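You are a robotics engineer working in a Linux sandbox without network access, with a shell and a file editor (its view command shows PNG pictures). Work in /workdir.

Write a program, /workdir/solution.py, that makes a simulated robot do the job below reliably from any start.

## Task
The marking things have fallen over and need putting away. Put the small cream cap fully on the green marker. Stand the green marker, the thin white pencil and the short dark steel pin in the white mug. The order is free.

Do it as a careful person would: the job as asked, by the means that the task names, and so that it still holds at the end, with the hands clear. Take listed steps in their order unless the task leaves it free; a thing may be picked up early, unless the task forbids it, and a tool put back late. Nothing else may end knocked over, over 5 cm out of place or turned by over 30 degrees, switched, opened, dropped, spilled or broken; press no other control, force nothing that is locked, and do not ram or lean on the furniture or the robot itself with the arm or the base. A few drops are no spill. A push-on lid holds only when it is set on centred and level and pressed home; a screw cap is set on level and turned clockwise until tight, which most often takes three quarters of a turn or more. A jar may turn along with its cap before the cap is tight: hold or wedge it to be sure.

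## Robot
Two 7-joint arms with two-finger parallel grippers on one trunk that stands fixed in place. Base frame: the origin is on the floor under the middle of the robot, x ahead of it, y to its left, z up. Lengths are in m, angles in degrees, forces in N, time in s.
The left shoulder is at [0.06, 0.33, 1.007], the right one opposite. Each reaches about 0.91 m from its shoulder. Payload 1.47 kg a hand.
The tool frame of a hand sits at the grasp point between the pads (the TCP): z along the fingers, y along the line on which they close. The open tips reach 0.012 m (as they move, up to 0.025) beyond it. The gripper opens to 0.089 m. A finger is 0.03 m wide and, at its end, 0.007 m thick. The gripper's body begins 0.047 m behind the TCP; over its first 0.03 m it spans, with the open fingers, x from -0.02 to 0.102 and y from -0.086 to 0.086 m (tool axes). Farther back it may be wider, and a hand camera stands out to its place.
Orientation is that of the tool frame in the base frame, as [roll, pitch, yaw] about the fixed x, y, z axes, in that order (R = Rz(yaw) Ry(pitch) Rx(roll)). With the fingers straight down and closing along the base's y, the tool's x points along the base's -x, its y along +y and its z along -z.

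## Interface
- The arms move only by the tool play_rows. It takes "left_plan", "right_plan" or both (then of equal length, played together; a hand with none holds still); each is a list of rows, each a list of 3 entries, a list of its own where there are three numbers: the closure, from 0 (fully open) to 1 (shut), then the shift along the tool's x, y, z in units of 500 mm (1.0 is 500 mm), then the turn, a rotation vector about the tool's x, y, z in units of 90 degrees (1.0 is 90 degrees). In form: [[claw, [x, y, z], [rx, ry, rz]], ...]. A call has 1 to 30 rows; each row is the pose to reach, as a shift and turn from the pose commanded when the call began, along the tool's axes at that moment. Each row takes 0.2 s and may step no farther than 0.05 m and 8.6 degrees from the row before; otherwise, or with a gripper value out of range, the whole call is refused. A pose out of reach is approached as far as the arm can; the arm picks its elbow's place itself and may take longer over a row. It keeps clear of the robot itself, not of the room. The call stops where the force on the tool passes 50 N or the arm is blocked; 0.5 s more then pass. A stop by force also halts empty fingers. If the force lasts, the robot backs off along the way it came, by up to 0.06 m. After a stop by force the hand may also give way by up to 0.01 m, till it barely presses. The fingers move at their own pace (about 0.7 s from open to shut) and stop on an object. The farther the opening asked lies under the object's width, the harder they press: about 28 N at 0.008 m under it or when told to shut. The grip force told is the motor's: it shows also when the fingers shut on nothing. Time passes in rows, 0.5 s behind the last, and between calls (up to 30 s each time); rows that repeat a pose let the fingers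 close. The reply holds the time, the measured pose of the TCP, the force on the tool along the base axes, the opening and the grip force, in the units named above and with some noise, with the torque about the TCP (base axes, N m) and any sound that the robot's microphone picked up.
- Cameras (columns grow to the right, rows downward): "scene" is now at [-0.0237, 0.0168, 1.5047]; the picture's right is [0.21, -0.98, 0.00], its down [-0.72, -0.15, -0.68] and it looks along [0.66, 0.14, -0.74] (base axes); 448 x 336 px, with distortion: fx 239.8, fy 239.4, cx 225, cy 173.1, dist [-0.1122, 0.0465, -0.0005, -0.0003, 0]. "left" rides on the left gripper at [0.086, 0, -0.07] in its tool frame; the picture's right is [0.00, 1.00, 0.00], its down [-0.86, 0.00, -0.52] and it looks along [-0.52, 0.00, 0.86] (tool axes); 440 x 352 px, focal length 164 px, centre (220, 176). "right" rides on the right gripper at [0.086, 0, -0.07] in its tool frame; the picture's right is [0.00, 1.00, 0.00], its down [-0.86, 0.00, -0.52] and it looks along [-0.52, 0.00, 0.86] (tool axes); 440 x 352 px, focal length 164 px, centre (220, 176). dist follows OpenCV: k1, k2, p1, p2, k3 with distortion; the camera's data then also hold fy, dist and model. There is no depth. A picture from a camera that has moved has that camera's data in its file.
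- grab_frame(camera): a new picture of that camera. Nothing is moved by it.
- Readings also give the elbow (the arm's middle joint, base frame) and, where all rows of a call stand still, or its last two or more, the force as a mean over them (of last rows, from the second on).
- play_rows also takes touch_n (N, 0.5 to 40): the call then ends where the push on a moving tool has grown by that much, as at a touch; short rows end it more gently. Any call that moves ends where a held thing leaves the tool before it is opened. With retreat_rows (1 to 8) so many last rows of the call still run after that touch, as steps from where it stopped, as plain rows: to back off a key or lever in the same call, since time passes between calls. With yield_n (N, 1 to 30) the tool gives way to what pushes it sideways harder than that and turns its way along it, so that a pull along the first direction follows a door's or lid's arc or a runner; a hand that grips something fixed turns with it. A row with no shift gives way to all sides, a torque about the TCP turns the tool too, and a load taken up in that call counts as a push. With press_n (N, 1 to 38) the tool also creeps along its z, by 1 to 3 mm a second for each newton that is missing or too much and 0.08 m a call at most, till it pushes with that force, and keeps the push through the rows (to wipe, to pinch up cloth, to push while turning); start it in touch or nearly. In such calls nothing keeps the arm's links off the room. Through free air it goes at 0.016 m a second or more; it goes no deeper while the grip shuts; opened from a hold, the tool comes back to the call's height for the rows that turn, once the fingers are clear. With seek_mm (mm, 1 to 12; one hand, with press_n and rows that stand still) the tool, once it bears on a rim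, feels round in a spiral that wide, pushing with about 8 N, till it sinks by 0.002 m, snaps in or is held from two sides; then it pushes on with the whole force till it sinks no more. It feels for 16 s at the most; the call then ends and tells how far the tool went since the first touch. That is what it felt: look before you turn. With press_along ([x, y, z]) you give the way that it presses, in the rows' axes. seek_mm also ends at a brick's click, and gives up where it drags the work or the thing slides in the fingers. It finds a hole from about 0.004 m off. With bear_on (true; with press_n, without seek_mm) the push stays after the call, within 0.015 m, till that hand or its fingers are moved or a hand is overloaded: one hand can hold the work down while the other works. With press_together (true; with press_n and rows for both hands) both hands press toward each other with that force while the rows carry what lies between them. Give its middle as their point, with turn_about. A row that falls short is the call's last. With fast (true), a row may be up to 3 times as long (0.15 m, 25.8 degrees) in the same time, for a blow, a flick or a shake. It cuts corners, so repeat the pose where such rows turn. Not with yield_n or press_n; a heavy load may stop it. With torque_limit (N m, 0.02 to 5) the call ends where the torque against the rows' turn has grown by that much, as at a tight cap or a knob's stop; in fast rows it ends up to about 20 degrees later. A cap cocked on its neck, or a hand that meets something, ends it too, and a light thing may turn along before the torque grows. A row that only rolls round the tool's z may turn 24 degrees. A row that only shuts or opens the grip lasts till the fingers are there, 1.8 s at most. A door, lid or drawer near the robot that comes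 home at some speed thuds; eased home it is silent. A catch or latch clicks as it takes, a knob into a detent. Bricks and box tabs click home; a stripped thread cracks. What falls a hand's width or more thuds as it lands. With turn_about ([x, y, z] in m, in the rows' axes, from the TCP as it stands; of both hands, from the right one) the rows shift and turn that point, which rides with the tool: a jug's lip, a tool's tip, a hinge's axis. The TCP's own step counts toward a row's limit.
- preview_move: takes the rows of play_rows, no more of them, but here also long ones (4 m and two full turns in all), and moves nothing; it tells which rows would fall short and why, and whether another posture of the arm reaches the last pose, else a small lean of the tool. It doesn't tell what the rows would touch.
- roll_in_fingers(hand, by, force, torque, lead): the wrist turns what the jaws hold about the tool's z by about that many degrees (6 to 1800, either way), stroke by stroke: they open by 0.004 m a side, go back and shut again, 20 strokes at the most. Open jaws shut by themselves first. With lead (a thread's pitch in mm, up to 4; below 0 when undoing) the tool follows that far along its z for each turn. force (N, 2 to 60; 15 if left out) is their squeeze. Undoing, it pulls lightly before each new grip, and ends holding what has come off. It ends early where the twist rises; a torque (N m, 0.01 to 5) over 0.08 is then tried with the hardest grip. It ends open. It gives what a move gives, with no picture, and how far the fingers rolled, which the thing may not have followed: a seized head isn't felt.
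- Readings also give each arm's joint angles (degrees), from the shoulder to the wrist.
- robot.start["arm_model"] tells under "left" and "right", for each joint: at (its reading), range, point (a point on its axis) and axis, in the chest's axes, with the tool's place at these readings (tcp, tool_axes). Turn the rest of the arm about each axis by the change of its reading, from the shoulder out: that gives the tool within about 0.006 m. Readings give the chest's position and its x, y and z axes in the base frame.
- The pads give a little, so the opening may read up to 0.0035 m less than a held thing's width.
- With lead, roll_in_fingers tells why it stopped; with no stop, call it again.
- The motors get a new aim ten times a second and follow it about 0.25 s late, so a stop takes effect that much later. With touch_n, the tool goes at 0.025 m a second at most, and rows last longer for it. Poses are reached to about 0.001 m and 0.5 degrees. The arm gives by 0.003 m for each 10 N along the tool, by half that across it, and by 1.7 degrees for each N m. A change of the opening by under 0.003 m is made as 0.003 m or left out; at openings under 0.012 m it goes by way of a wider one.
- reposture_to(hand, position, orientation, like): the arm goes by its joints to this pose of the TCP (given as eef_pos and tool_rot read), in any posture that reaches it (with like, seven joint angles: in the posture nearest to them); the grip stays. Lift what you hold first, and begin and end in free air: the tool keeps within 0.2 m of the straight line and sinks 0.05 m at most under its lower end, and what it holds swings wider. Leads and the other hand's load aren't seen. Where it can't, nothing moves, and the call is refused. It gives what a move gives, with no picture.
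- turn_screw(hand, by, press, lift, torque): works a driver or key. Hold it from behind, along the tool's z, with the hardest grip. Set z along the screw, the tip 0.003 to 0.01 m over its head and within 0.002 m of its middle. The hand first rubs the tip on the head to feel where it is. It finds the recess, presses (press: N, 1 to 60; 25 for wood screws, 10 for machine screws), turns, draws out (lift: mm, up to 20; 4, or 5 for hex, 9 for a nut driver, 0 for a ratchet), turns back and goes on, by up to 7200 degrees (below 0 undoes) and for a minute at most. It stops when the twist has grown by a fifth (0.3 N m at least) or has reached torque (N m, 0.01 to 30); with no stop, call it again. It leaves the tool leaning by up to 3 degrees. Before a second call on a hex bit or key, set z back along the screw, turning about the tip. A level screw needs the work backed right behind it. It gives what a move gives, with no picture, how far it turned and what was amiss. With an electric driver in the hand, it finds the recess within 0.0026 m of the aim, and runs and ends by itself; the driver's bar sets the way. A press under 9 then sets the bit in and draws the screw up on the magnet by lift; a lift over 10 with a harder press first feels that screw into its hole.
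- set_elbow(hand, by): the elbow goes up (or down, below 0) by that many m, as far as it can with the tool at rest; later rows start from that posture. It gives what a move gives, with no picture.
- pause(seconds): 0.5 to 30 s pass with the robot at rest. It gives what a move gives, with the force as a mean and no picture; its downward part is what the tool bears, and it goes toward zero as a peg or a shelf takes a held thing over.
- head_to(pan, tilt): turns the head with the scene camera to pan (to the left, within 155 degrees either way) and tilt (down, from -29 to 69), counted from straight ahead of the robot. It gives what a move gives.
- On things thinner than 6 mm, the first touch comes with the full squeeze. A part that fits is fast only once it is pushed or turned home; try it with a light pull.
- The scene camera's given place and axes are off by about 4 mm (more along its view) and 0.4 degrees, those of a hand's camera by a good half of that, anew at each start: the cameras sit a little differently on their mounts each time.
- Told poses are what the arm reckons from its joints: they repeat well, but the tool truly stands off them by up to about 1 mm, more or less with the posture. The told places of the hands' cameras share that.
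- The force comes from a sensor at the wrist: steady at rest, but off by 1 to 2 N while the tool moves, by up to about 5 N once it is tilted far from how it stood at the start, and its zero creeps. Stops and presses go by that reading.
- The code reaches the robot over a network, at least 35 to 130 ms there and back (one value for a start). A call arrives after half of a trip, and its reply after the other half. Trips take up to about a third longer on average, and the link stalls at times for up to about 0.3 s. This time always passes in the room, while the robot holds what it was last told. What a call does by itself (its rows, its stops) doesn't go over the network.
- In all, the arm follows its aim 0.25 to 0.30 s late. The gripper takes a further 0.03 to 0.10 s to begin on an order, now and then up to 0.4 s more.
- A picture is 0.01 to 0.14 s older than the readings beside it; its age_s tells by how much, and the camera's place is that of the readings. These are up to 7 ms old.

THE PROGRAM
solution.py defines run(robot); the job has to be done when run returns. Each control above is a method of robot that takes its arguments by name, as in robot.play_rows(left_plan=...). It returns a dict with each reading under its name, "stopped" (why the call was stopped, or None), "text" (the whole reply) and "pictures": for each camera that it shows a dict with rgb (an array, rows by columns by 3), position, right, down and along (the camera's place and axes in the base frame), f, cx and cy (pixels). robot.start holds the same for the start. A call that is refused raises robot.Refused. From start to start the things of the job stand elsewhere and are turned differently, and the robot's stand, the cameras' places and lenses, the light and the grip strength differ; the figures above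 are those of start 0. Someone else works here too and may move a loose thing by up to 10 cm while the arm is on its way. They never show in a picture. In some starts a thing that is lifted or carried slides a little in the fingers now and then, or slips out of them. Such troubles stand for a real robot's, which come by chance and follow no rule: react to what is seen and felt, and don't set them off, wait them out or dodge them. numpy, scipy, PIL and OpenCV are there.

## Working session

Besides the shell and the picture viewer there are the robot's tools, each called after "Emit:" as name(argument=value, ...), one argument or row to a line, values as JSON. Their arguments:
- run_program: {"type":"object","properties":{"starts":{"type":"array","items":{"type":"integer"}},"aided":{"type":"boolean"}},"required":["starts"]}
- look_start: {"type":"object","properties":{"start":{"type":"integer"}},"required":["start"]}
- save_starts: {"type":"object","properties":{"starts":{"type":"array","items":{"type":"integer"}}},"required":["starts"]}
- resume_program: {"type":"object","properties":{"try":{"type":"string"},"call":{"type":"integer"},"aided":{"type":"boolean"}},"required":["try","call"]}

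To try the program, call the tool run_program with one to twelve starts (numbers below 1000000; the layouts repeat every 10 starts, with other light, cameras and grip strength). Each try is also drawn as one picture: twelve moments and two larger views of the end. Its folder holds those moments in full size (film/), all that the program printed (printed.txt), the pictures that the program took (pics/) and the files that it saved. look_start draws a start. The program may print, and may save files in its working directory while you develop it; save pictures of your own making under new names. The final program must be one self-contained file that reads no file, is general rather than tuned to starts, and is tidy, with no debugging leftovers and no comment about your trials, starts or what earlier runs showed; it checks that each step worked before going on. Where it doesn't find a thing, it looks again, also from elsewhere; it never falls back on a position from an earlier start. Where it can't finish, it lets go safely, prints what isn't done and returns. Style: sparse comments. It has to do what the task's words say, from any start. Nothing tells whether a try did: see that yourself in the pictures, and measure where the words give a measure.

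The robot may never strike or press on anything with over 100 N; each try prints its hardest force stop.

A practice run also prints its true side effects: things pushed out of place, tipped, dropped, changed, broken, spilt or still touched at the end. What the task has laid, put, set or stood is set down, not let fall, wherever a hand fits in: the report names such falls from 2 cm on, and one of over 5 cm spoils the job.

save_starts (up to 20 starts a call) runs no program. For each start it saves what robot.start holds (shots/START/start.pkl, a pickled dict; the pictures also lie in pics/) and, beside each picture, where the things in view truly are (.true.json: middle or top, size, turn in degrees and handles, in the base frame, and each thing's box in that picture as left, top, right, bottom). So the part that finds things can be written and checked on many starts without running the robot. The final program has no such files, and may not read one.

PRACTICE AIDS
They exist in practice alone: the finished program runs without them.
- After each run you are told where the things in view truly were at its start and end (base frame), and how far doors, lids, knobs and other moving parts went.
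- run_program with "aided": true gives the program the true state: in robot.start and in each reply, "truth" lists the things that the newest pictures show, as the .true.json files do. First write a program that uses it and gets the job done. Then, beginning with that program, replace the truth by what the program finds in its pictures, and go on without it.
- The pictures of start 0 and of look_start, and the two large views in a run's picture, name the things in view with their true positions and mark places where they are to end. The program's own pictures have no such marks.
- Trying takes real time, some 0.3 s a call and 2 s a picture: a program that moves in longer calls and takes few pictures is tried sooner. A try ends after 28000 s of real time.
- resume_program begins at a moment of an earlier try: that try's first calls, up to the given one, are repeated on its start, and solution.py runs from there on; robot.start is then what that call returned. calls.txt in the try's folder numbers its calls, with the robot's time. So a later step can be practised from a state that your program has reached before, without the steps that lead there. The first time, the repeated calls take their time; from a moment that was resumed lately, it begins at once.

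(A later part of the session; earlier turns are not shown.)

```bash
cd /workdir && ls runs && cat runs/010_start20/log.txt && ls runs/010_start20
```

```text
002_start0
003_start0
004_start0
005_start0
006_start0
007_start0
008_start0
009_start1
009_start10
009_start11
009_start12
009_start2
009_start3
009_start4
009_start5
009_start6
009_start7
009_start8
009_start9
010_start20
[14] find_lying find marker n=1 0.66 err [ 1.  -0.1 -3. ] tilt 90 hd -1/0
[14] find_mug survey n=4 0.48 [-0.6 -1.1] table 0.8675
[14] find_lying find marker n=4 0.72 err [ 1.   0.1 -2. ] tilt 90 hd -0/0
[14] find_lying find pencil n=4 0.74 err [ 2.3  0.7 -2.8] tilt 90 hd -0/0
[14] find_lying find pin n=4 0.86 err [ 0.   0.6 -2.5] tilt 90 hd -0/0
[14] find_standing_cap find n=4 0.86 err [ 0.2  2.  -2. ] tilt 0 hd 0/0
[14] done survey 
[14] done choose_grasp marker left interim False cost 0.15 yaw -0
[16] find_lying find marker n=1 0.76 err [-0.7  0.5 -2. ] tilt 90 hd -1/0
[16] done choose_grasp marker left interim False cost 0.15 yaw -1
[20] fit_lying confirm marker 0.71 err [-3.5 -0.2 -2. ] tilt 90 hd -1/0
[22] done lower 1.8
[24] fit_lying confirm marker 0.76 err [-1.3 -0.1  0.8] tilt 90 hd -1/0
[26] in hand timber marker left [ 1.8 -0.3 19.2] model [ 1.6  0.  19.3] tilt 90 exp 90 op 0.0127
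[26] done grasp 
[26] done choose_grasp cap right interim False cost 0.16 yaw 90
[30] find_standing_cap find n=2 0.84 err [-0.2  1.4  0.8] tilt 0 hd 0/0
[30] done choose_grasp cap right interim False cost 0.16 yaw 90
[33] find_standing_cap confirm n=1 0.89 err [-0.1  3.8  0.8] tilt 0 hd 0/0
[36] in hand marker cap right [-0.8  0.6 24.5] model [ 0.1  0.  24.8] tilt 0 exp 0 op 0.0149
[36] done grasp 
[43] fit_newcomer line_up cap 0.98 dfoot [-1.7  0.  -3. ] dang 0.4
[44] fit_held_marker line_up 0.70 dtop [-7.5  0.  -0.3] dang 0.9
[46] fit_newcomer line_up cap 0.98 dfoot [-0.  0.  0.] dang 0.0
[47] fit_held_marker line_up 0.73 dtop [-7.7  0.  -0.4] dang 1.8
[54] heard snap stop 
[64] done press_cap True
[69] done lower 5.2
[71] done put_down 
[71] done cap_marker 
[71] done choose_grasp pin left interim False cost 0.33 yaw 180
[72] MOVED mechanical pencil [0.493, 0.039, 0.874] -> [0.436, -0.022, 0.874] yaw -90.0 -87.0 tilt 90 90 go view
[74] find_lying find pin n=1 0.94 err [-1.2 -1.1  0.3] tilt 90 hd -0/0
[74] done choose_grasp pin left interim False cost 0.33 yaw 180
[78] fit_lying confirm pin 0.72 err [-4.2 -0.6  0.3] tilt 90 hd -1/0
[80] done lower -0.9
[82] fit_lying confirm pin 0.59 err [23.3 -1.   0.4] tilt 90 hd -1/0
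[82] SETBACK grasp the pin has moved
[96] find_mug survey n=4 0.45 [-3.2  0. ] table 0.8704
[96] find_lying find capped marker n=4 0.62 err [ 0.5 -0.8  0.4] tilt 89 hd -1/0
[96] find_lying find pencil n=4 0.76 err [2.5 1.6 0.1] tilt 90 hd 2/3
[96] find_lying find pin n=4 0.71 err [0.3 1.4 0.4] tilt 90 hd 0/0
[96] done survey 
[96] done choose_grasp pin left interim False cost 0.47 yaw -180
[98] find_lying find pin n=1 0.91 err [-1.  -0.7  0.4] tilt 90 hd 0/0
[98] done choose_grasp pin left interim False cost 0.32 yaw -180
[102] fit_lying confirm pin 0.71 err [-4.  -0.3  0.4] tilt 90 hd -0/0
[104] done lower -1.3
[106] fit_lying confirm pin 0.55 err [-6.7 -0.4  0.1] tilt 90 hd 0/0
[108] in hand steel pin left [-43.8   0.3  21.3] model [-37.9   0.   21. ] tilt 90 exp 90 op 0.01
[108] done grasp 
[112] find_mug locate_mug n=1 0.55 [-0.1 -0.8] table 0.8701
[114] find_mug locate_mug n=1 0.51 [-0.5 -1. ] table 0.8701
[114] fit_newcomer stand pin 0.96 dfoot [-9.   0.  -0.7] dang 0.0
[116] find_mug locate_mug n=1 0.52 [-0.5 -1. ] table 0.8701
[116] fit_newcomer stand pin 0.96 dfoot [-1.3  0.   1. ] dang 0.8
[120] done lower -2.4
[121] MOVED steel pin [0.711, -0.087, 0.921] -> [0.713, -0.089, 0.921] yaw 72.0 72.0 tilt 164 162 stand g
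[124] find_mug locate_mug n=1 0.44 [-1.5 -1.2] table 0.8701
[124] find_in_mug stand pin n=1 0.56 lean 20 true 162
[124] done stand 
[124] done choose_grasp pencil right interim False cost 0.16 yaw 2
[127] find_lying find pencil n=1 0.89 err [-0.5  0.5 -0.2] tilt 90 hd 2/3
[127] done choose_grasp pencil right interim False cost 0.16 yaw 2
[132] fit_lying confirm pencil 0.87 err [ 1.5  0.4 -0.2] tilt 90 hd 2/3
[134] done lower -1.4
[136] fit_lying confirm pencil 0.83 err [ 2.   0.2 -0.6] tilt 90 hd 2/3
[138] in hand mechanical pencil right [-46.4  -0.7  21.6] model [-44.4   0.   22.4] tilt 90 exp 90 op 0.0092
[138] done grasp 
[142] find_mug locate_mug n=1 0.54 [-1.2 -1.5] table 0.8697
[144] find_mug locate_mug n=1 0.39 [-2.6 -0.6] table 0.8697
[144] fit_newcomer stand pencil 0.74 dfoot [-5.6  0.  -3.9] dang 3.1
[147] done lower -3.1
[149] MOVED mechanical pencil [0.691, -0.045, 0.947] -> [0.682, -0.087, 0.928] yaw -37.0 -94.0 tilt 6 43 stand g
[151] find_mug locate_mug n=1 0.46 [-1.1 -1.5] table 0.8697
[151] find_in_mug stand pencil n=1 0.80 lean 31 true 43
[151] done stand 
[151] done choose_grasp capped marker right interim False cost 0.20 yaw -1
[154] find_lying find capped marker n=1 0.84 err [-1.7  0.4 -0.3] tilt 89 hd -1/0
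[154] done choose_grasp capped marker right interim False cost 0.20 yaw -1
[157] fit_lying confirm capped marker 0.84 err [-7.8 -0.  -0.3] tilt 89 hd -1/0
[159] done lower -0.9
[161] fit_lying confirm capped marker 0.76 err [-2.5 -0.3 -0.2] tilt 89 hd -1/0
[163] in hand timber marker right [-57.7  -0.8  19.1] model None tilt 89 exp 90 op 0.0144
[163] done grasp 
[166] find_mug locate_mug n=1 0.37 [-1.4 -0.3] table 0.8698
[168] find_mug locate_mug n=1 0.30 [-2.4 -0.5] table 0.8698
[168] fit_newcomer stand capped marker 0.92 dfoot [-5.6  0.   1.2] dang 0.6
[171] done lower -7.0
[175] find_mug locate_mug n=1 0.28 [-1.  -1.8] table 0.8698
[175] find_in_mug stand capped marker n=1 0.50 lean 31 true 7
[175] done stand 
[185] find_mug locate_mug n=3 0.27 [-1.3 -1. ] table 0.8698
[185] find_in_mug look_in_mug pin n=3 0.45 lean 18 true 162
[185] find_in_mug look_in_mug pencil n=3 0.53 lean 42 true 43
[185] find_in_mug look_in_mug capped marker n=3 0.40 lean 6 true 7
[189] done unwind 
[199] find_mug survey n=4 0.28 [-3.5 -1.8] table 0.8698
[199] find_lying find capped marker n=4 0.08 err [-338.8   32.7  -68.2] tilt 7 hd -90/82
[206] find_mug locate_mug n=3 0.28 [-0.7 -1. ] table 0.8698
[206] find_in_mug look_in_mug capped marker n=3 0.40 lean 12 true 7
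[206] done survey 
[213] find_mug locate_mug n=3 0.28 [-0.8  0.1] table 0.8698
[213] find_in_mug look_in_mug pin n=3 0.48 lean 18 true 162
[213] find_in_mug look_in_mug pencil n=3 0.55 lean 42 true 43
[213] find_in_mug look_in_mug capped marker n=3 0.41 lean 12 true 7
[213] END {'timber marker': (7, [0.874, 1.016]), 'water mug': (0, [0.87, 0.95]), 'mechanical pencil': (43, [0.87, 0.985]), 'steel pin': (162, [0.874, 0.968]), 'marker cap': (7, [0.981, 1.038]), 'pale end board': (90, [0.87, 0.889])} cpu 31 time 372.6
calls.txt
film
film.png
log.txt
p001_overview.pkl
p002_overview.pkl
p003_overview.pkl
p004_overview.pkl
p005_inspect.pkl
p006_confirm.pkl
p007_confirm.pkl
p008_inspect.pkl
p009_inspect.pkl
p010_confirm.pkl
p011_cap_marker.pkl
p012_line_up.pkl
p013_line_up.pkl
p014_line_up.pkl
p015_line_up.pkl
p016_inspect.pkl
p017_confirm.pkl
p018_confirm.pkl
p019_overview.pkl
p020_overview.pkl
p021_overview.pkl
p022_overview.pkl
p023_inspect.pkl
p024_confirm.pkl
p025_confirm.pkl
p026_stand.pkl
p027_stand.pkl
p028_stand.pkl
p029_stand.pkl
p030_inspect.pkl
p031_confirm.pkl
p032_confirm.pkl
p033_stand.pkl
p034_stand.pkl
p035_stand.pkl
p036_inspect.pkl
p037_confirm.pkl
p038_confirm.pkl
p039_stand.pkl
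p040_stand.pkl
p041_stand.pkl
p042_look_in_mug.pkl
p043_look_in_mug.pkl
p044_look_in_mug.pkl
p045_overview.pkl
p046_overview.pkl
p047_overview.pkl
p048_overview.pkl
p049_look_in_mug.pkl
p050_look_in_mug.pkl
p051_look_in_mug.pkl
p052_look_in_mug.pkl
p053_look_in_mug.pkl
p054_look_in_mug.pkl
pics
printed.txt
solution.py
```

```bash
cd /workdir && cat src/a_geometry.py src/b_arm.py
```

```text
"""Caps the green marker and stands it, the pencil and the steel pin in the mug."""
from collections import Counter
from dataclasses import dataclass
from functools import lru_cache
from itertools import product

import cv2
import numpy as np
from scipy import ndimage
from scipy.spatial.transform import Rotation

X, Y, Z = np.eye(3)

OPEN, JAWS = 0.089, 0.036  # openings for looking and for grasping
TIP = 0.0248  # how far the nearly shut fingertips reach beyond the TCP
CAMERA = np.array([0.086, 0, -0.07])
CAMERA_AXES = np.array([[0, 1, 0], [-0.8558, 0, -0.5173], [-0.5173, 0, 0.8558]])
LENGTH = {"pin": 0.095, "pencil": 0.146, "marker": 0.141, "capped marker": 0.164, "cap": 0.055}
RADIUS = {"pin": 0.005, "pencil": 0.0037, "marker": 0.0065, "capped marker": 0.007, "cap": 0.007}
SEAT = 0.032  # how far the cap goes over the marker's tip
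LEAN = {"pin": 15, "pencil": 6, "capped marker": 6}  # steep enough not to slide in the mug
HOLDS = {"pin": [0.091], "pencil": [0.12, 0.11], "capped marker": [0.13, 0.122], "marker": [0.068, 0.06], "cap": [0.04]}
MUG_HEIGHT, MUG_FLOOR, MUG_INNER, MUG_OUTER, MUG_HANDLE = 0.080, 0.004, 0.038, 0.043, 0.076
GAP = 0.014  # between tip and cap while they are lined up
RISE = (MUG_HEIGHT + 0.025) * Z  # from the mug's floor to clear above its rim
# Where the hands look the table over from, as (x, y to their own side, tilt); later sets if something is missing.
VIEWS = [[(0.44, 0.19, 35), (0.44, 0.05, 35)], [(0.38, 0.12, 15), (0.56, 0.1, 35)], [(0.42, 0.3, 25), (0.58, 0.26, 35)]]
MUG_MATCH, STOOD_MATCH = 0.22, 0.4
PATIENCE = 8


def unit(v):
    return np.asarray(v, float) / np.linalg.norm(v)


def turn(axis, degrees):
    return Rotation.from_rotvec(unit(axis) * np.radians(degrees)).as_matrix()


def swing(a, b):
    """The smallest rotation that takes direction a to b."""
    axis = np.cross(a, b)
    if np.linalg.norm(axis) < 1e-9:
        return np.eye(3) if a @ b > 0 else turn(np.cross(a, [0.3, 0.5, 0.8]), 180)
    return turn(axis, angle(a, b))


def angle(a, b):
    return np.degrees(np.arctan2(np.linalg.norm(np.cross(a, b)), np.dot(a, b)))


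def heading(v):
    return np.degrees(np.arctan2(v[1], v[0]))


def toward(degrees):
    return np.array([np.cos(np.radians(degrees)), np.sin(np.radians(degrees)), 0.0])


def flat(v):
    return np.asarray(v) * [1, 1, 0]


def aim(yaw, tilt=0.0):
    """Fingers down with the camera on the side `yaw`, then raised toward that side by `tilt`."""
    return turn(Z, yaw) @ turn(Y, -tilt) @ np.diag([1.0, -1.0, -1.0])


@dataclass
class Pose:
    p: np.ndarray
    R: np.ndarray

    def moved(self, shift):
        return Pose(self.p + shift, self.R)

    def to_base(self, points):
        return points @ self.R.T + self.p


@dataclass
class Rod:
    """A thin thing. Its foot is the pencil's point, the marker's butt or the cap's mouth."""
    kind: str
    foot: np.ndarray
    up: np.ndarray

    def at(self, s):
        return self.foot + np.multiply.outer(s, self.up)

    @property
    def top(self):
        return self.at(LENGTH[self.kind])

    @property
    def middle(self):
        return self.at(LENGTH[self.kind] / 2)

    @property
    def upright(self):
        return abs(self.up[2]) > 0.7

    def points(self):
        return self.at(np.linspace(0, LENGTH[self.kind], 16))

    def flipped(self):
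        return Rod(self.kind, self.top, -self.up)

    def in_tool(self, pose):
        return Rod(self.kind, pose.R.T @ (self.foot - pose.p), pose.R.T @ self.up)

    def in_base(self, pose):
        return Rod(self.kind, pose.to_base(self.foot), pose.R @ self.up)

    def distance(self, points):
        return segment_distance(points, self.foot, self.top) - RADIUS[self.kind]


def segment_distance(points, a, b):
    t = np.clip((points - a) @ (b - a) / ((b - a) @ (b - a)), 0, 1)
    return np.linalg.norm(points - a - t[..., None] * (b - a), axis=-1)


def ring_distance(points, centre, inner, outer, height):
    """Distance to a tube that stands at `centre`."""
    d = points - centre
    r = np.hypot(d[..., 0], d[..., 1])
    side, above = np.maximum(r - outer, inner - r), d[..., 2] - height
    return np.hypot(np.maximum(side, 0), np.maximum(above, 0)) + np.minimum(np.maximum(side, above), 0)


def hand_boxes(opening):
    """The hand as boxes in its tool frame: (x from, x to, y from, y to, z from, z to)."""
    w = opening / 2
    tip = TIP if opening < 0.06 else 0.015
    boxes = [(-0.022, 0.022, -0.045, 0.045, -0.075, -0.047), (-0.038, 0.038, -0.052, 0.052, -0.2, -0.075),
             (0.03, 0.103, -0.016, 0.016, -0.1, -0.052)]
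    for s in (-1, 1):
        boxes += [(-0.016, 0.016, s * w, s * (w + 0.008), tip - 0.025, tip),
                  (-0.016, 0.016, s * w, s * (w + 0.017), tip - 0.05, tip - 0.025),
                  (-0.02, 0.02, s * w / 2, s * (0.05 + 0.8 * w), -0.09, tip - 0.05)]
    return boxes


@lru_cache(maxsize=64)
def hand_points(opening):
    points = []
    for box in hand_boxes(opening):
        spans = [np.linspace(a, b, 2 + int(abs(b - a) / 0.022)) for a, b in zip(box[::2], box[1::2])]
        points += product(*spans)
    # The offset wrist joint may hang out to any side.
    points += [0.12 * toward(a) - 0.25 * Z for a in range(0, 360, 30)]
    return np.array(points)


class Setback(Exception):
    """A step did not work; look again and try anew."""


class NotFound(Setback):
    pass


class Arm:
    def __init__(self, robot, state, side):
        self.robot, self.state, self.side = robot, state, side
        self.sign = 1 if side == "left" else -1
        self.shoulder = np.add(state["chest position"], robot.start["arm_model"][side]["point"][0])
        self.asked = self.read("opening")
        self.load = None
        self.heard = ""
        self.shifts = []

    def read(self, name):
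        return self.state[f"{self.side}_{name}"]

    @property
    def pose(self):
        R = Rotation.from_euler("xyz", self.read("tool_rot"), degrees=True).as_matrix()
        return Pose(np.array(self.read("eef_pos")), R)

    @property
    def held(self):
        return self.load.in_base(self.pose)

    def outline(self):
        points = hand_points(self.read("opening"))
        return points if self.load is None else np.vstack([points, self.load.points()])

    def picture(self, reply):
        data, opening = reply["pictures"][self.side], self.read("opening")
        if opening > 0.085 and len(self.shifts) < 3:
            self.shifts.append(camera_shift(Picture(data, self.pose, opening), opening))
        return Picture(data, self.pose, opening, np.median(self.shifts or [np.zeros(3)], axis=0))

    def look(self):
        return self.picture(self.robot.grab_frame(camera=self.side))

    def distance(self, points, pose=None):
        """From this arm as it stands, or as it would with the hand at `pose`."""
        elbow = np.array(self.read("elbow")) if pose is None else self.shoulder + [0.15, 0, 0.25]
        pose = pose or self.pose
        wrist = pose.to_base(-0.25 * Z)
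        parts = [(pose.p, pose.to_base(-0.06 * Z), 0.03), (pose.to_base(-0.08 * Z), wrist, 0.06),
                 (pose.to_base(-0.08 * Z), pose.to_base(CAMERA), 0.025), (wrist, elbow, 0.09),
                 (pose.to_base(-0.05 * Z + 0.05 * Y), pose.to_base(-0.05 * Z - 0.05 * Y), 0.03)]
        if self.load is not None:
            parts.append((pose.to_base(self.load.foot), pose.to_base(self.load.top), 0.008))
        return np.min([segment_distance(points, a, b) - r for a, b, r in parts], axis=0)

    def spare_reach(self, pose):
        z = pose.R[:, 2]
        d = pose.p - 0.247 * z - self.shoulder
        return 0.64 - np.hypot(d @ z, np.linalg.norm(np.cross(d, z)) - 0.076)

    def untwisted(self, p, z):
        """The orientation with the fingers along z and the last joint near the middle of its range."""
        R = aim(heading(p - self.shoulder), 45)
        return swing(R[:, 2], z) @ R

    def twist(self, pose):
        return heading(self.untwisted(pose.p, pose.R[:, 2]).T @ pose.R[:, 0])

    def strain(self, pose):
        """0 for an easy pose, 1 and more where the arm is unlikely to get."""
        outward = unit(flat(pose.p - self.shoulder))
        return (max(0, 1 - self.spare_reach(pose) / 0.03) + max(0, abs(self.twist(pose)) - 140) / 25
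                + max(0, angle(pose.R[:, 2], unit(outward - 1.5 * Z)) - 50) / 25)

    def line(self, a, b, step=0.035):
        """Poses from a to b, turning the way round that the last joint allows."""
        ta, tb = self.twist(a), self.twist(b)
        za, zb = a.R[:, 2], b.R[:, 2]
        tilt = Rotation.from_matrix(swing(za, zb)).as_rotvec()
        sweep = angle(za, zb) + abs(tb - ta + heading(a.p - self.shoulder) - heading(b.p - self.shoulder))
        n = int(np.ceil(max(np.linalg.norm(b.p - a.p) / step, sweep / 6.5, 1)))
        poses = []
        for t in np.linspace(0, 1, n + 1)[1:]:
            p = a.p + t * (b.p - a.p)
            z = Rotation.from_rotvec(t * tilt).apply(za)
            poses.append(Pose(p, self.untwisted(p, z) @ turn(Z, ta + t * (tb - ta))))
        return poses

    def play(self, poses, **options):
        """Runs through the poses; tells why the arm stopped early, or None."""
        start = self.pose
        rows, last = [], start
        for pose in poses:
            step = Rotation.from_matrix(last.R.T @ pose.R).as_rotvec()
            n = int(np.ceil(max(np.degrees(np.linalg.norm(step)) / 8, np.linalg.norm(pose.p - last.p) / 0.045, 1)))
            rows += [Pose(last.p + (pose.p - last.p) * k / n, last.R @ Rotation.from_rotvec(step * k / n).as_matrix())
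                     for k in range(1, n + 1)]
            last = pose
        turns = [Rotation.from_matrix(start.R.T @ r.R).as_rotvec(degrees=True) for r in rows[:30]]
        count = next((k for k, w in enumerate(turns) if np.linalg.norm(w) > 165), len(turns))
        stopped = self.send([(start.R.T @ (r.p - start.p), w) for r, w in zip(rows[:count], turns)], **options)
        if stopped or count == len(rows) or np.linalg.norm(self.pose.p - rows[count - 1].p) > 0.02:
            return stopped
        return self.play(rows[count:], **options)

    def send(self, rows, **options):
        closure = float(np.clip(1 - self.asked / OPEN, 0, 1))
        plan = [[closure, (np.asarray(d) / 0.5).tolist(), (np.asarray(w) / 90).tolist()] for d, w in rows]
        return self.take(self.robot.play_rows(**{f"{self.side}_plan": plan}, **options))

    def take(self, reply):
        self.state.update(reply)
        self.heard = str(reply.get("heard", ""))
        return reply["stopped"]

    def slide(self, shift, step=0.02, **options):
        """A straight move from the commanded pose."""
        d = self.pose.R.T @ shift
        n = int(np.clip(np.ceil(np.linalg.norm(d) / step), 1, 30))
        return self.send([(d * k / n, np.zeros(3)) for k in range(1, n + 1)], **options)

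    def settle(self, goal):
        for _ in range(2):
            pose = self.pose
            if np.linalg.norm(goal.p - pose.p) > 0.0008 or np.abs(goal.R - pose.R).max() > 0.01:
                self.play([goal])

    def grip(self, opening):
        if opening == self.asked:
            return
        self.asked = opening
        if opening > 0:
            self.load = None
        self.send([(np.zeros(3), np.zeros(3))] * 3)

    def holds(self, kind):
        return abs(self.read("opening") - 2 * RADIUS[kind]) < 0.0035
```

```bash
cd /workdir && cat src/c_vision.py
```

```text
class Picture:
    """A hand camera's picture, read in log colours at points of the room."""

    def __init__(self, data, pose, opening, shift=np.zeros(3)):
        self.pose, self.eye, self.axes = pose, pose.to_base(CAMERA + shift), CAMERA_AXES @ pose.R.T
        self.f, self.centre = data["f"], np.array([data["cx"], data["cy"]]) - 0.5
        self.whole = np.log(np.asarray(data["rgb"], np.float32) + 10)
        hand = np.zeros(self.whole.shape[:2], np.uint8)
        hand[int(0.81 * len(hand)):] = 1
        for box in hand_boxes(opening)[3:]:
            corners = self.pixels(pose.to_base(np.array(list(product(*np.reshape(box, (3, 2)))))))
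            cv2.fillConvexPoly(hand, cv2.convexHull(corners.round().astype(np.int32)), 1)
        self.clear = np.where(hand[..., None], np.nan, self.whole).astype(np.float32)

    def pixels(self, points):
        local = (points - self.eye) @ self.axes.T
        return self.centre + self.f * local[..., :2] / np.maximum(local[..., 2:], 1e-4)

    def read(self, points, image=None):
        """Colours at the points; NaN where they are out of the picture or behind the hand."""
        image = self.clear if image is None else image
        uv = self.pixels(points).reshape(-1, 2).clip(-9, 9999).astype(np.float32)
        grid = np.pad(uv, ((0, -len(uv) % 1024), (0, 0))).reshape(-1, 1024, 2)
        found = cv2.remap(image, grid, None, cv2.INTER_LINEAR, borderValue=(np.nan,) * 4)
        return found.reshape(-1, 3)[:len(uv)].reshape(points.shape)


def climb(score, start, steps, rounds=5, reach=2):
    """Maximises `score`, which takes many rows of parameters, on ever finer grids."""
    best, steps = np.asarray(start, float), np.asarray(steps, float)
    grid = np.array(list(product(range(-reach, reach + 1), repeat=len(best))))
    for _ in range(rounds):
        tried = best + grid * steps
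        scores = score(tried)
        best, steps = tried[np.argmax(scores)], steps / 2
    return best, scores.max()


def camera_shift(picture, opening):
    """How far the camera sits off its told place, from the outline of the open fingertips."""
    w, (x, z), t = opening / 2, (0.015, 0.012), np.linspace(0.15, 0.85, 8)[:, None]
    edges = [([x, w, z], [-x, w, z], [0, -1, 0]), ([x, w, z], [x, w + 0.0074, z], [0, 0, 1]),
             ([x, w + 0.0074, z], [x, w + 0.0074, z - 0.015], [0, 1, 0])]
    points, outward = (np.vstack([v, v * [1, -1, 1]]) for v in np.hstack(
        [[a + t * np.subtract(b, a), np.tile(n, (len(t), 1))] for a, b, n in edges]))
    light = np.exp(picture.whole / 2)

    def score(shifts):
        near = points - shifts[:, None]
        inner, outer = (picture.read(picture.pose.to_base(near + k * outward), light).mean(-1)
                        for k in (-0.0008, 0.0008))
        return (outer - inner).mean(1)

    return climb(score, np.zeros(3), [0.0015] * 3, reach=5)[0]


# Colours are compared as (darker, bluer, greener) than what lies beside a thing.
TINTS = np.array([[-1 / 3, -1 / 3, -1 / 3], [-1.5, -1.5, 3], [-5, 5, 0]], np.float32)
DARK, WHITE, BLUE, GREEN = (0.42, 0.05, 0), (-0.1, 0.62, 0.3), (0.35, 1.4, 0.75), (0.5, 0.06, 0.72)
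SHADED_CREAM, LIT_CREAM, RIM = (0.26, -0.38, -0.17), (-0.17, 0.1, 0.08), (0.25, 0.15, 0.02)
# What shows of each thing when it lies: (from, to, radius, colour), measured from its foot.
PARTS = {"pin": [(0, 0.095, 0.005, DARK)],
         "pencil": [(0.015, 0.135, 0.0037, WHITE), (0.005, 0.015, 0.002, DARK), (0.135, 0.146, 0.003, BLUE)],
         "marker": [(0.012, 0.108, 0.0065, GREEN), (0.133, 0.138, 0.0014, DARK)],
         "capped marker": [(0.012, 0.108, 0.0065, GREEN), (0.111, 0.162, 0.0048, LIT_CREAM)],
         "cap": [(0.002, 0.053, 0.0048, LIT_CREAM)]}
IN_MUG = {"pin": (0.01, 0.094, DARK), "pencil": (0.02, 0.13, (-0.25, 0.2, 0.08)),
          "capped marker": (0.056, 0.108, (0.3, -0.2, 0.6))}
SEARCH = np.array([[0.26, 0.86], [-0.42, 0.46]])  # what the hands can reach on a table


def known_mean(values, axis):
    known = ~np.isnan(values)
    count = known.sum(axis)
    return np.where(count > 0, np.where(known, values, 0).sum(axis) / np.maximum(count, 1), np.nan)


def cross_section(picture, centres, ways, radius, image=None):
    """The colour of a round bar through these points, and the colours to its two sides."""
    sight = centres - picture.eye
    across = np.cross(ways, sight)
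    across /= np.linalg.norm(across, axis=-1, keepdims=True) + 1e-9
    beside = radius + 0.001 + np.linalg.norm(sight, axis=-1, keepdims=True) / picture.f
    inner = sum(picture.read(centres + k * radius * across, image) for k in (-0.65, 0, 0.65)) / 3
    return inner, [picture.read(centres + k * beside * across, image) for k in (-1, 1)]


def likeness(contrast, colour):
    tint, size = contrast @ TINTS.T, np.linalg.norm(colour)
    along = tint @ np.float32(colour / size)
    off = np.sqrt(np.maximum((tint * tint).sum(-1) - along * along, 0))
    return np.tanh(np.maximum(along - 0.7 * off, 0) / (0.6 * size))


def evidence(pictures, centres, ways, radius, colour, one_sided=0.2):
    """0 to 1 for each point: how much a bar of that colour shows there. NaN where no picture sees it."""
    found = []
    for picture in pictures:
        inner, sides = cross_section(picture, centres, ways, radius)
        a, b = (likeness(inner - side, colour) for side in sides)
        found.append(np.minimum(a, b) + one_sided * np.abs(a - b))
    return known_mean(np.array(found), 0)


def average(found, unseen=0.35):
    return np.where(np.isnan(found), unseen, found).mean(-1)


def grid(height, step, window=SEARCH):
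    x, y = np.meshgrid(*(np.arange(a, b, step) for a, b in window), indexing="ij")
    return np.dstack([x, y, np.full_like(x, height)])


def around(point, reach):
    return np.add.outer(point[:2], [-reach, reach])


def peaks(scores, count, apart):
    tops = np.argwhere((scores == ndimage.maximum_filter(scores, apart)) & (scores > 0.1))
    return [tuple(k) for k in tops[np.argsort(-scores[tuple(tops.T)])[:count]]]


def table_height(pictures, low, high):
    """The height at which two views agree best."""
    details = [p.clear - cv2.GaussianBlur(p.whole, (0, 0), 5) for p in pictures]

    def agreement(height):
        a, b = (p.read(grid(height, 0.004), image).mean(-1).clip(-0.2, 0.2) for p, image in zip(pictures, details))
        both = ~np.isnan(a + b)
        return np.corrcoef(a[both], b[both])[0, 1] if both.sum() > 2000 else -1

    heights = np.arange(low, high, 0.004)
    best = heights[np.argmax([agreement(h) for h in heights])]
    return climb(lambda rows: np.array([agreement(h) for h, in rows]), [best], [0.002], 3)[0][0]


def lying_score(pictures, kind, feet, ups):
    feet, ups = feet[:, None], ups[:, None]
    total = weight = 0
    for a, b, radius, colour in PARTS[kind]:
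        s = np.linspace(a, b, 2 + int((b - a) / 0.002))[:, None]
        share = np.sqrt(b - a)
        total, weight = total + share * average(evidence(pictures, feet + s * ups, ups, radius, colour)), weight + share
    a, b, radius, colour = PARTS[kind][0]
    beyond = [average(evidence(pictures, feet + s[:, None] * ups, ups, radius, colour), 0)
              for s in (a - np.linspace(0.005, 0.014, 4), b + np.linspace(0.013, 0.022, 4))]
    return total / weight - 0.5 * np.maximum(*beyond)


def fit_lying(pictures, rod, slack=0.004):
    """The best match near `rod`, and its score."""
    half = LENGTH[rod.kind] / 2
    middle, side = rod.middle, np.cross(Z, rod.up)

    def place(rows):
        ups = rod.up * np.cos(rows[:, 2:]) + side * np.sin(rows[:, 2:])
        return middle + rows[:, :1] * rod.up + rows[:, 1:2] * side - half * ups, ups

    def score(rows):
        return lying_score(pictures, rod.kind, *place(rows))

    rows = np.array(list(product(np.arange(-slack, slack + 0.001, 0.004), (-0.002, 0, 0.002), (-0.05, 0, 0.05))))
    best, top = climb(score, rows[np.argmax(score(rows))], [0.002, 0.0012, 0.025], 4)
    return top, Rod(rod.kind, *(v[0] for v in place(best[None])))


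def find_lying(pictures, kind, table, allowed, window=SEARCH):
    a, b, radius, colour = PARTS[kind][0]
    step = 0.002
    points = grid(table + RADIUS[kind], step, window)
    inside, yaws, maps = allowed(points), np.arange(0, 180, 7.5), []
    n = int(min(b - a, 0.07) / step / 2)
    for k, yaw in enumerate(yaws):
        if k % 3 == 0:
            found = np.zeros(inside.shape, np.float32)
            found[inside] = np.nan_to_num(evidence(pictures, points[inside], toward(yaw + 7.5), radius, colour))
        offsets = np.dstack(np.meshgrid(*[np.arange(-n, n + 1.0)] * 2, indexing="ij"))
        line = np.maximum(1 - segment_distance(offsets, -n * toward(yaw)[:2], n * toward(yaw)[:2]), 0)
        maps.append(cv2.filter2D(found, -1, line / line.sum(), borderType=cv2.BORDER_CONSTANT))
    fits = [(0, None)]
    for k in peaks(np.max(maps, 0), 4, 15):
        way = toward(yaws[np.argmax(maps, 0)[k]])
        for up in (way, -way)[:len(PARTS[kind])]:
            fits.append(fit_lying(pictures, Rod(kind, points[k] - (a + b) / 2 * up, up), 0.032))
    return max(fits, key=lambda fit: fit[0])


def search(score, height, allowed, window):
    """The best place on a level for something round."""
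    points = grid(height, 0.003, window)
    inside = allowed(points)
    scores = np.zeros(inside.shape)
    scores[inside] = score(points[inside])
    fits = [climb(score, points[k], [0.0015, 0.0015, 0], 4) for k in peaks(scores, 3, 9)]
    return max(fits, key=lambda fit: fit[1], default=(None, 0))


def find_standing_cap(pictures, table, allowed, window=SEARCH):
    def score(feet):
        found = []
        for picture in pictures:
            sight = feet - picture.eye
            steep = np.abs(sight[:, 2:]) / (np.linalg.norm(sight[:, :2], axis=1, keepdims=True) + 1e-6)
            bulge = 0.006 * steep
            side, ends = (evidence([picture], feet[:, None] + h[..., None] * Z, Z, 0.0068, SHADED_CREAM) for h in
                          (np.linspace(0.002, 0.052, 11) - 0.8 * bulge,
                           (bulge + 0.004) * [-1, -1.5, 1, 1.5] + [0, 0, 0.055, 0.055]))
            seen = average(side) - 0.6 * np.maximum(average(ends[:, :2], 0), average(ends[:, 2:], 0))
            found.append(np.where((steep[:, 0] < 3.2) & (np.isnan(side).mean(1) < 0.4), seen, np.nan))
        count = (~np.isnan(found)).sum(0)
        return np.nansum(found, 0) / np.maximum(count, min(len(pictures), 2))

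    foot, top = search(score, table, allowed, window)
    return top, Rod("cap", foot, Z)


def mouth_darkness(picture, cap):
    """How much darker the middle of the cap's foot end is than the cap's back."""
    spots = 0.002 * np.array([Z, -Z, np.cross(cap.up, Z), np.cross(Z, cap.up), 0 * Z])
    mouth = picture.read(cap.at(np.linspace(-0.003, 0.004, 8))[:, None] + spots).mean((1, 2))
    return np.nan_to_num(np.nanmean(picture.read(cap.at(np.linspace(0.01, 0.04, 8)) + 0.007 * Z)) - mouth).max()


def find_mug(pictures, table, allowed, window=SEARCH):
    """By its dark rim, and its near wall, which is warmer in colour than its inside."""
    ring = np.array([toward(a) for a in range(0, 360, 10)])

    def score(centres):
        rim, found = centres[:, None] + 0.079 * Z, []
        for picture in pictures:
            near = flat(picture.eye - centres)
            near = np.stack([near @ turn(Z, a) for a in range(-50, 51, 25)], 1) / np.linalg.norm(near, axis=1)[:, None, None]
            warm = (picture.read(rim + 0.028 * near) - picture.read(rim + 0.041 * near - 0.03 * Z)) @ TINTS[1]
            line = evidence([picture], rim + 0.0425 * ring, np.cross(Z, ring), 0.0012, RIM, 0.3)
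            seen = average(line, 0.2) * (0.3 + 0.7 * average(np.clip(warm / 0.3, 0, 1), 0.5))
            found.append(np.where(np.isnan(line).mean(1) < 0.4, seen, np.nan))
        return np.nan_to_num(known_mean(np.array(found), 0))

    centre, top = search(score, table, allowed, window)
    return top, centre


def wood_margins(pictures, table, rods=()):
    """A function that tells how far inside the bare table top points are (below 0: outside)."""
    step = 0.005
    points = grid(table, step)
    wood = np.zeros(points.shape[:2], bool)
    for picture in pictures:
        tints = picture.read(points) @ TINTS.T
        off = tints - np.median(tints[tints[..., 0] < np.nanpercentile(tints[..., 0], 25)], axis=0)
        wood |= (off[..., 0] < 0.5) & (np.abs(off[..., 1]) < 0.22)
    for rod in rods:
        wood |= rod.distance(points) < 0.012
    wood = ndimage.binary_opening(ndimage.median_filter(wood, 3), iterations=2)
    margins = step * (ndimage.distance_transform_edt(wood) - ndimage.distance_transform_edt(~wood))
    return lambda at: ndimage.map_coordinates(margins, np.moveaxis(at[..., :2] - SEARCH[:, 0], -1, 0) / step,
                                              order=1, cval=-1)


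def arrival(picture, before, centres, ways, radius):
    """0 to 1 for each point: how much a bar shows there that the earlier picture lacks."""
    inner, sides = cross_section(picture, centres, ways, radius, picture.clear - before.clear)
    a, b = ((inner - side) @ TINTS.T * [1, 0.7, 0.7] for side in sides)
    return np.tanh(np.sqrt(np.maximum((a * b).sum(-1), 0)) / 0.22)


def fit_held(rod, pose, score, slack, pivot=40):
    """The held rod as it best fits `score`; between flat pads it can only slide and swivel."""
    side = np.cross(pose.R[:, 1], rod.up)
    pad = (pose.to_base(0.018 * Z) - rod.foot) @ rod.up

    def place(rows):
        ups = rod.up * np.cos(rows[:, 2:]) + side * np.sin(rows[:, 2:])
        return rod.at(pad) + rows[:, 1:2] * side + (rows[:, :1] - pad) * ups, ups

    def rated(rows):
        feet, ups = place(rows)
        return score(feet[:, None], ups[:, None]) - np.abs(rows) @ [2, 4, 0.12]

    rows = np.array(list(product(np.arange(-0.012, 0.0121, 0.003), np.arange(-slack, slack + 1e-4, 0.002),
                                 np.radians(np.arange(-pivot, pivot + 1, 1.5)))))
    best, top = climb(rated, rows[np.argmax(rated(rows))], [0.0015, 0.001, 0.015], 4)
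    return top, Rod(rod.kind, *(v[0] for v in place(best[None])))


def fit_newcomer(picture, before, rod, pose, length, slack):
    """A held rod whose lowest `length` has come into view since the earlier picture."""
    radius = 0.0068 if rod.kind == "cap" else RADIUS[rod.kind]
    s = np.linspace(0.008 if rod.kind == "pencil" else 0.001, length, 24)[:, None]

    def score(feet, ups):
        body = average(arrival(picture, before, feet + s * ups, ups, radius))
        return body - 0.25 * average(arrival(picture, before, feet - np.c_[[0.004, 0.006, 0.009]] * ups, ups, radius), 0)

    return fit_held(rod, pose, score, slack)


def fit_held_marker(picture, marker, pose):
    """The marker's front, as the hand with the cap sees it."""
    def score(feet, ups):
        inner, sides = cross_section(picture, feet + np.linspace(0.086, 0.106, 6)[:, None] * ups, ups, 0.0065, picture.whole)
        green = np.tanh(np.minimum(*((inner - side) @ TINTS[2] for side in sides)) / 0.5)
        inner, sides = cross_section(picture, feet + np.c_[[0.135, 0.138]] * ups, ups, 0.001, picture.whole)
        dark = np.tanh(np.minimum(*((inner - side) @ TINTS[0] for side in sides)) / 0.8)
        return (average(green, 0) + average(dark, 0)) / 2

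    return fit_held(marker, pose, score, 0.004, 30)


def find_in_mug(pictures, mug, kind, expected=None):
    """The best match among all the ways that the thing can lean in the mug."""
    reach = MUG_INNER - RADIUS[kind]
    feet = [r * reach * toward(a) for r, step in ((0, 360), (0.35, 45), (0.7, 20), (1, 15)) for a in range(0, 360, step)]
    feet, rests = np.moveaxis(list(product(feet, [reach * toward(a) for a in range(0, 360, 6)])), 1, 0)
    height = np.minimum(np.sqrt(LENGTH[kind] ** 2 - ((rests - feet) ** 2).sum(1)), MUG_HEIGHT - MUG_FLOOR)
    ups = rests - feet + height[:, None] * Z
    feet, ups = (mug + feet + MUG_FLOOR * Z)[:, None], (ups / np.linalg.norm(ups, axis=1, keepdims=True))[:, None]
    a, b, colour = IN_MUG[kind]
    points, found = feet + np.linspace(a, b, 16)[:, None] * ups, []
    for picture in pictures:
        rise = np.maximum(mug[2] + MUG_HEIGHT - points[..., 2:], 0) / (picture.eye[2] - points[..., 2:])
        hidden = (rise[..., 0] > 0) & (np.linalg.norm(flat(points + rise * (picture.eye - points) - mug), axis=-1) > 0.036)
        found.append(np.where(hidden, np.nan, evidence([picture], points, ups, RADIUS[kind], colour, 0.35)))
    scores = average(np.concatenate(found, axis=1), 0.25)
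    off = 0 if expected is None else expected.distance(feet - mug + np.c_[[0, LENGTH[kind]]] * ups).sum(1)
    best = np.argmax(scores - 2 * off)
    return scores.max(), Rod(kind, feet[best, 0] - mug, ups[best, 0])
```

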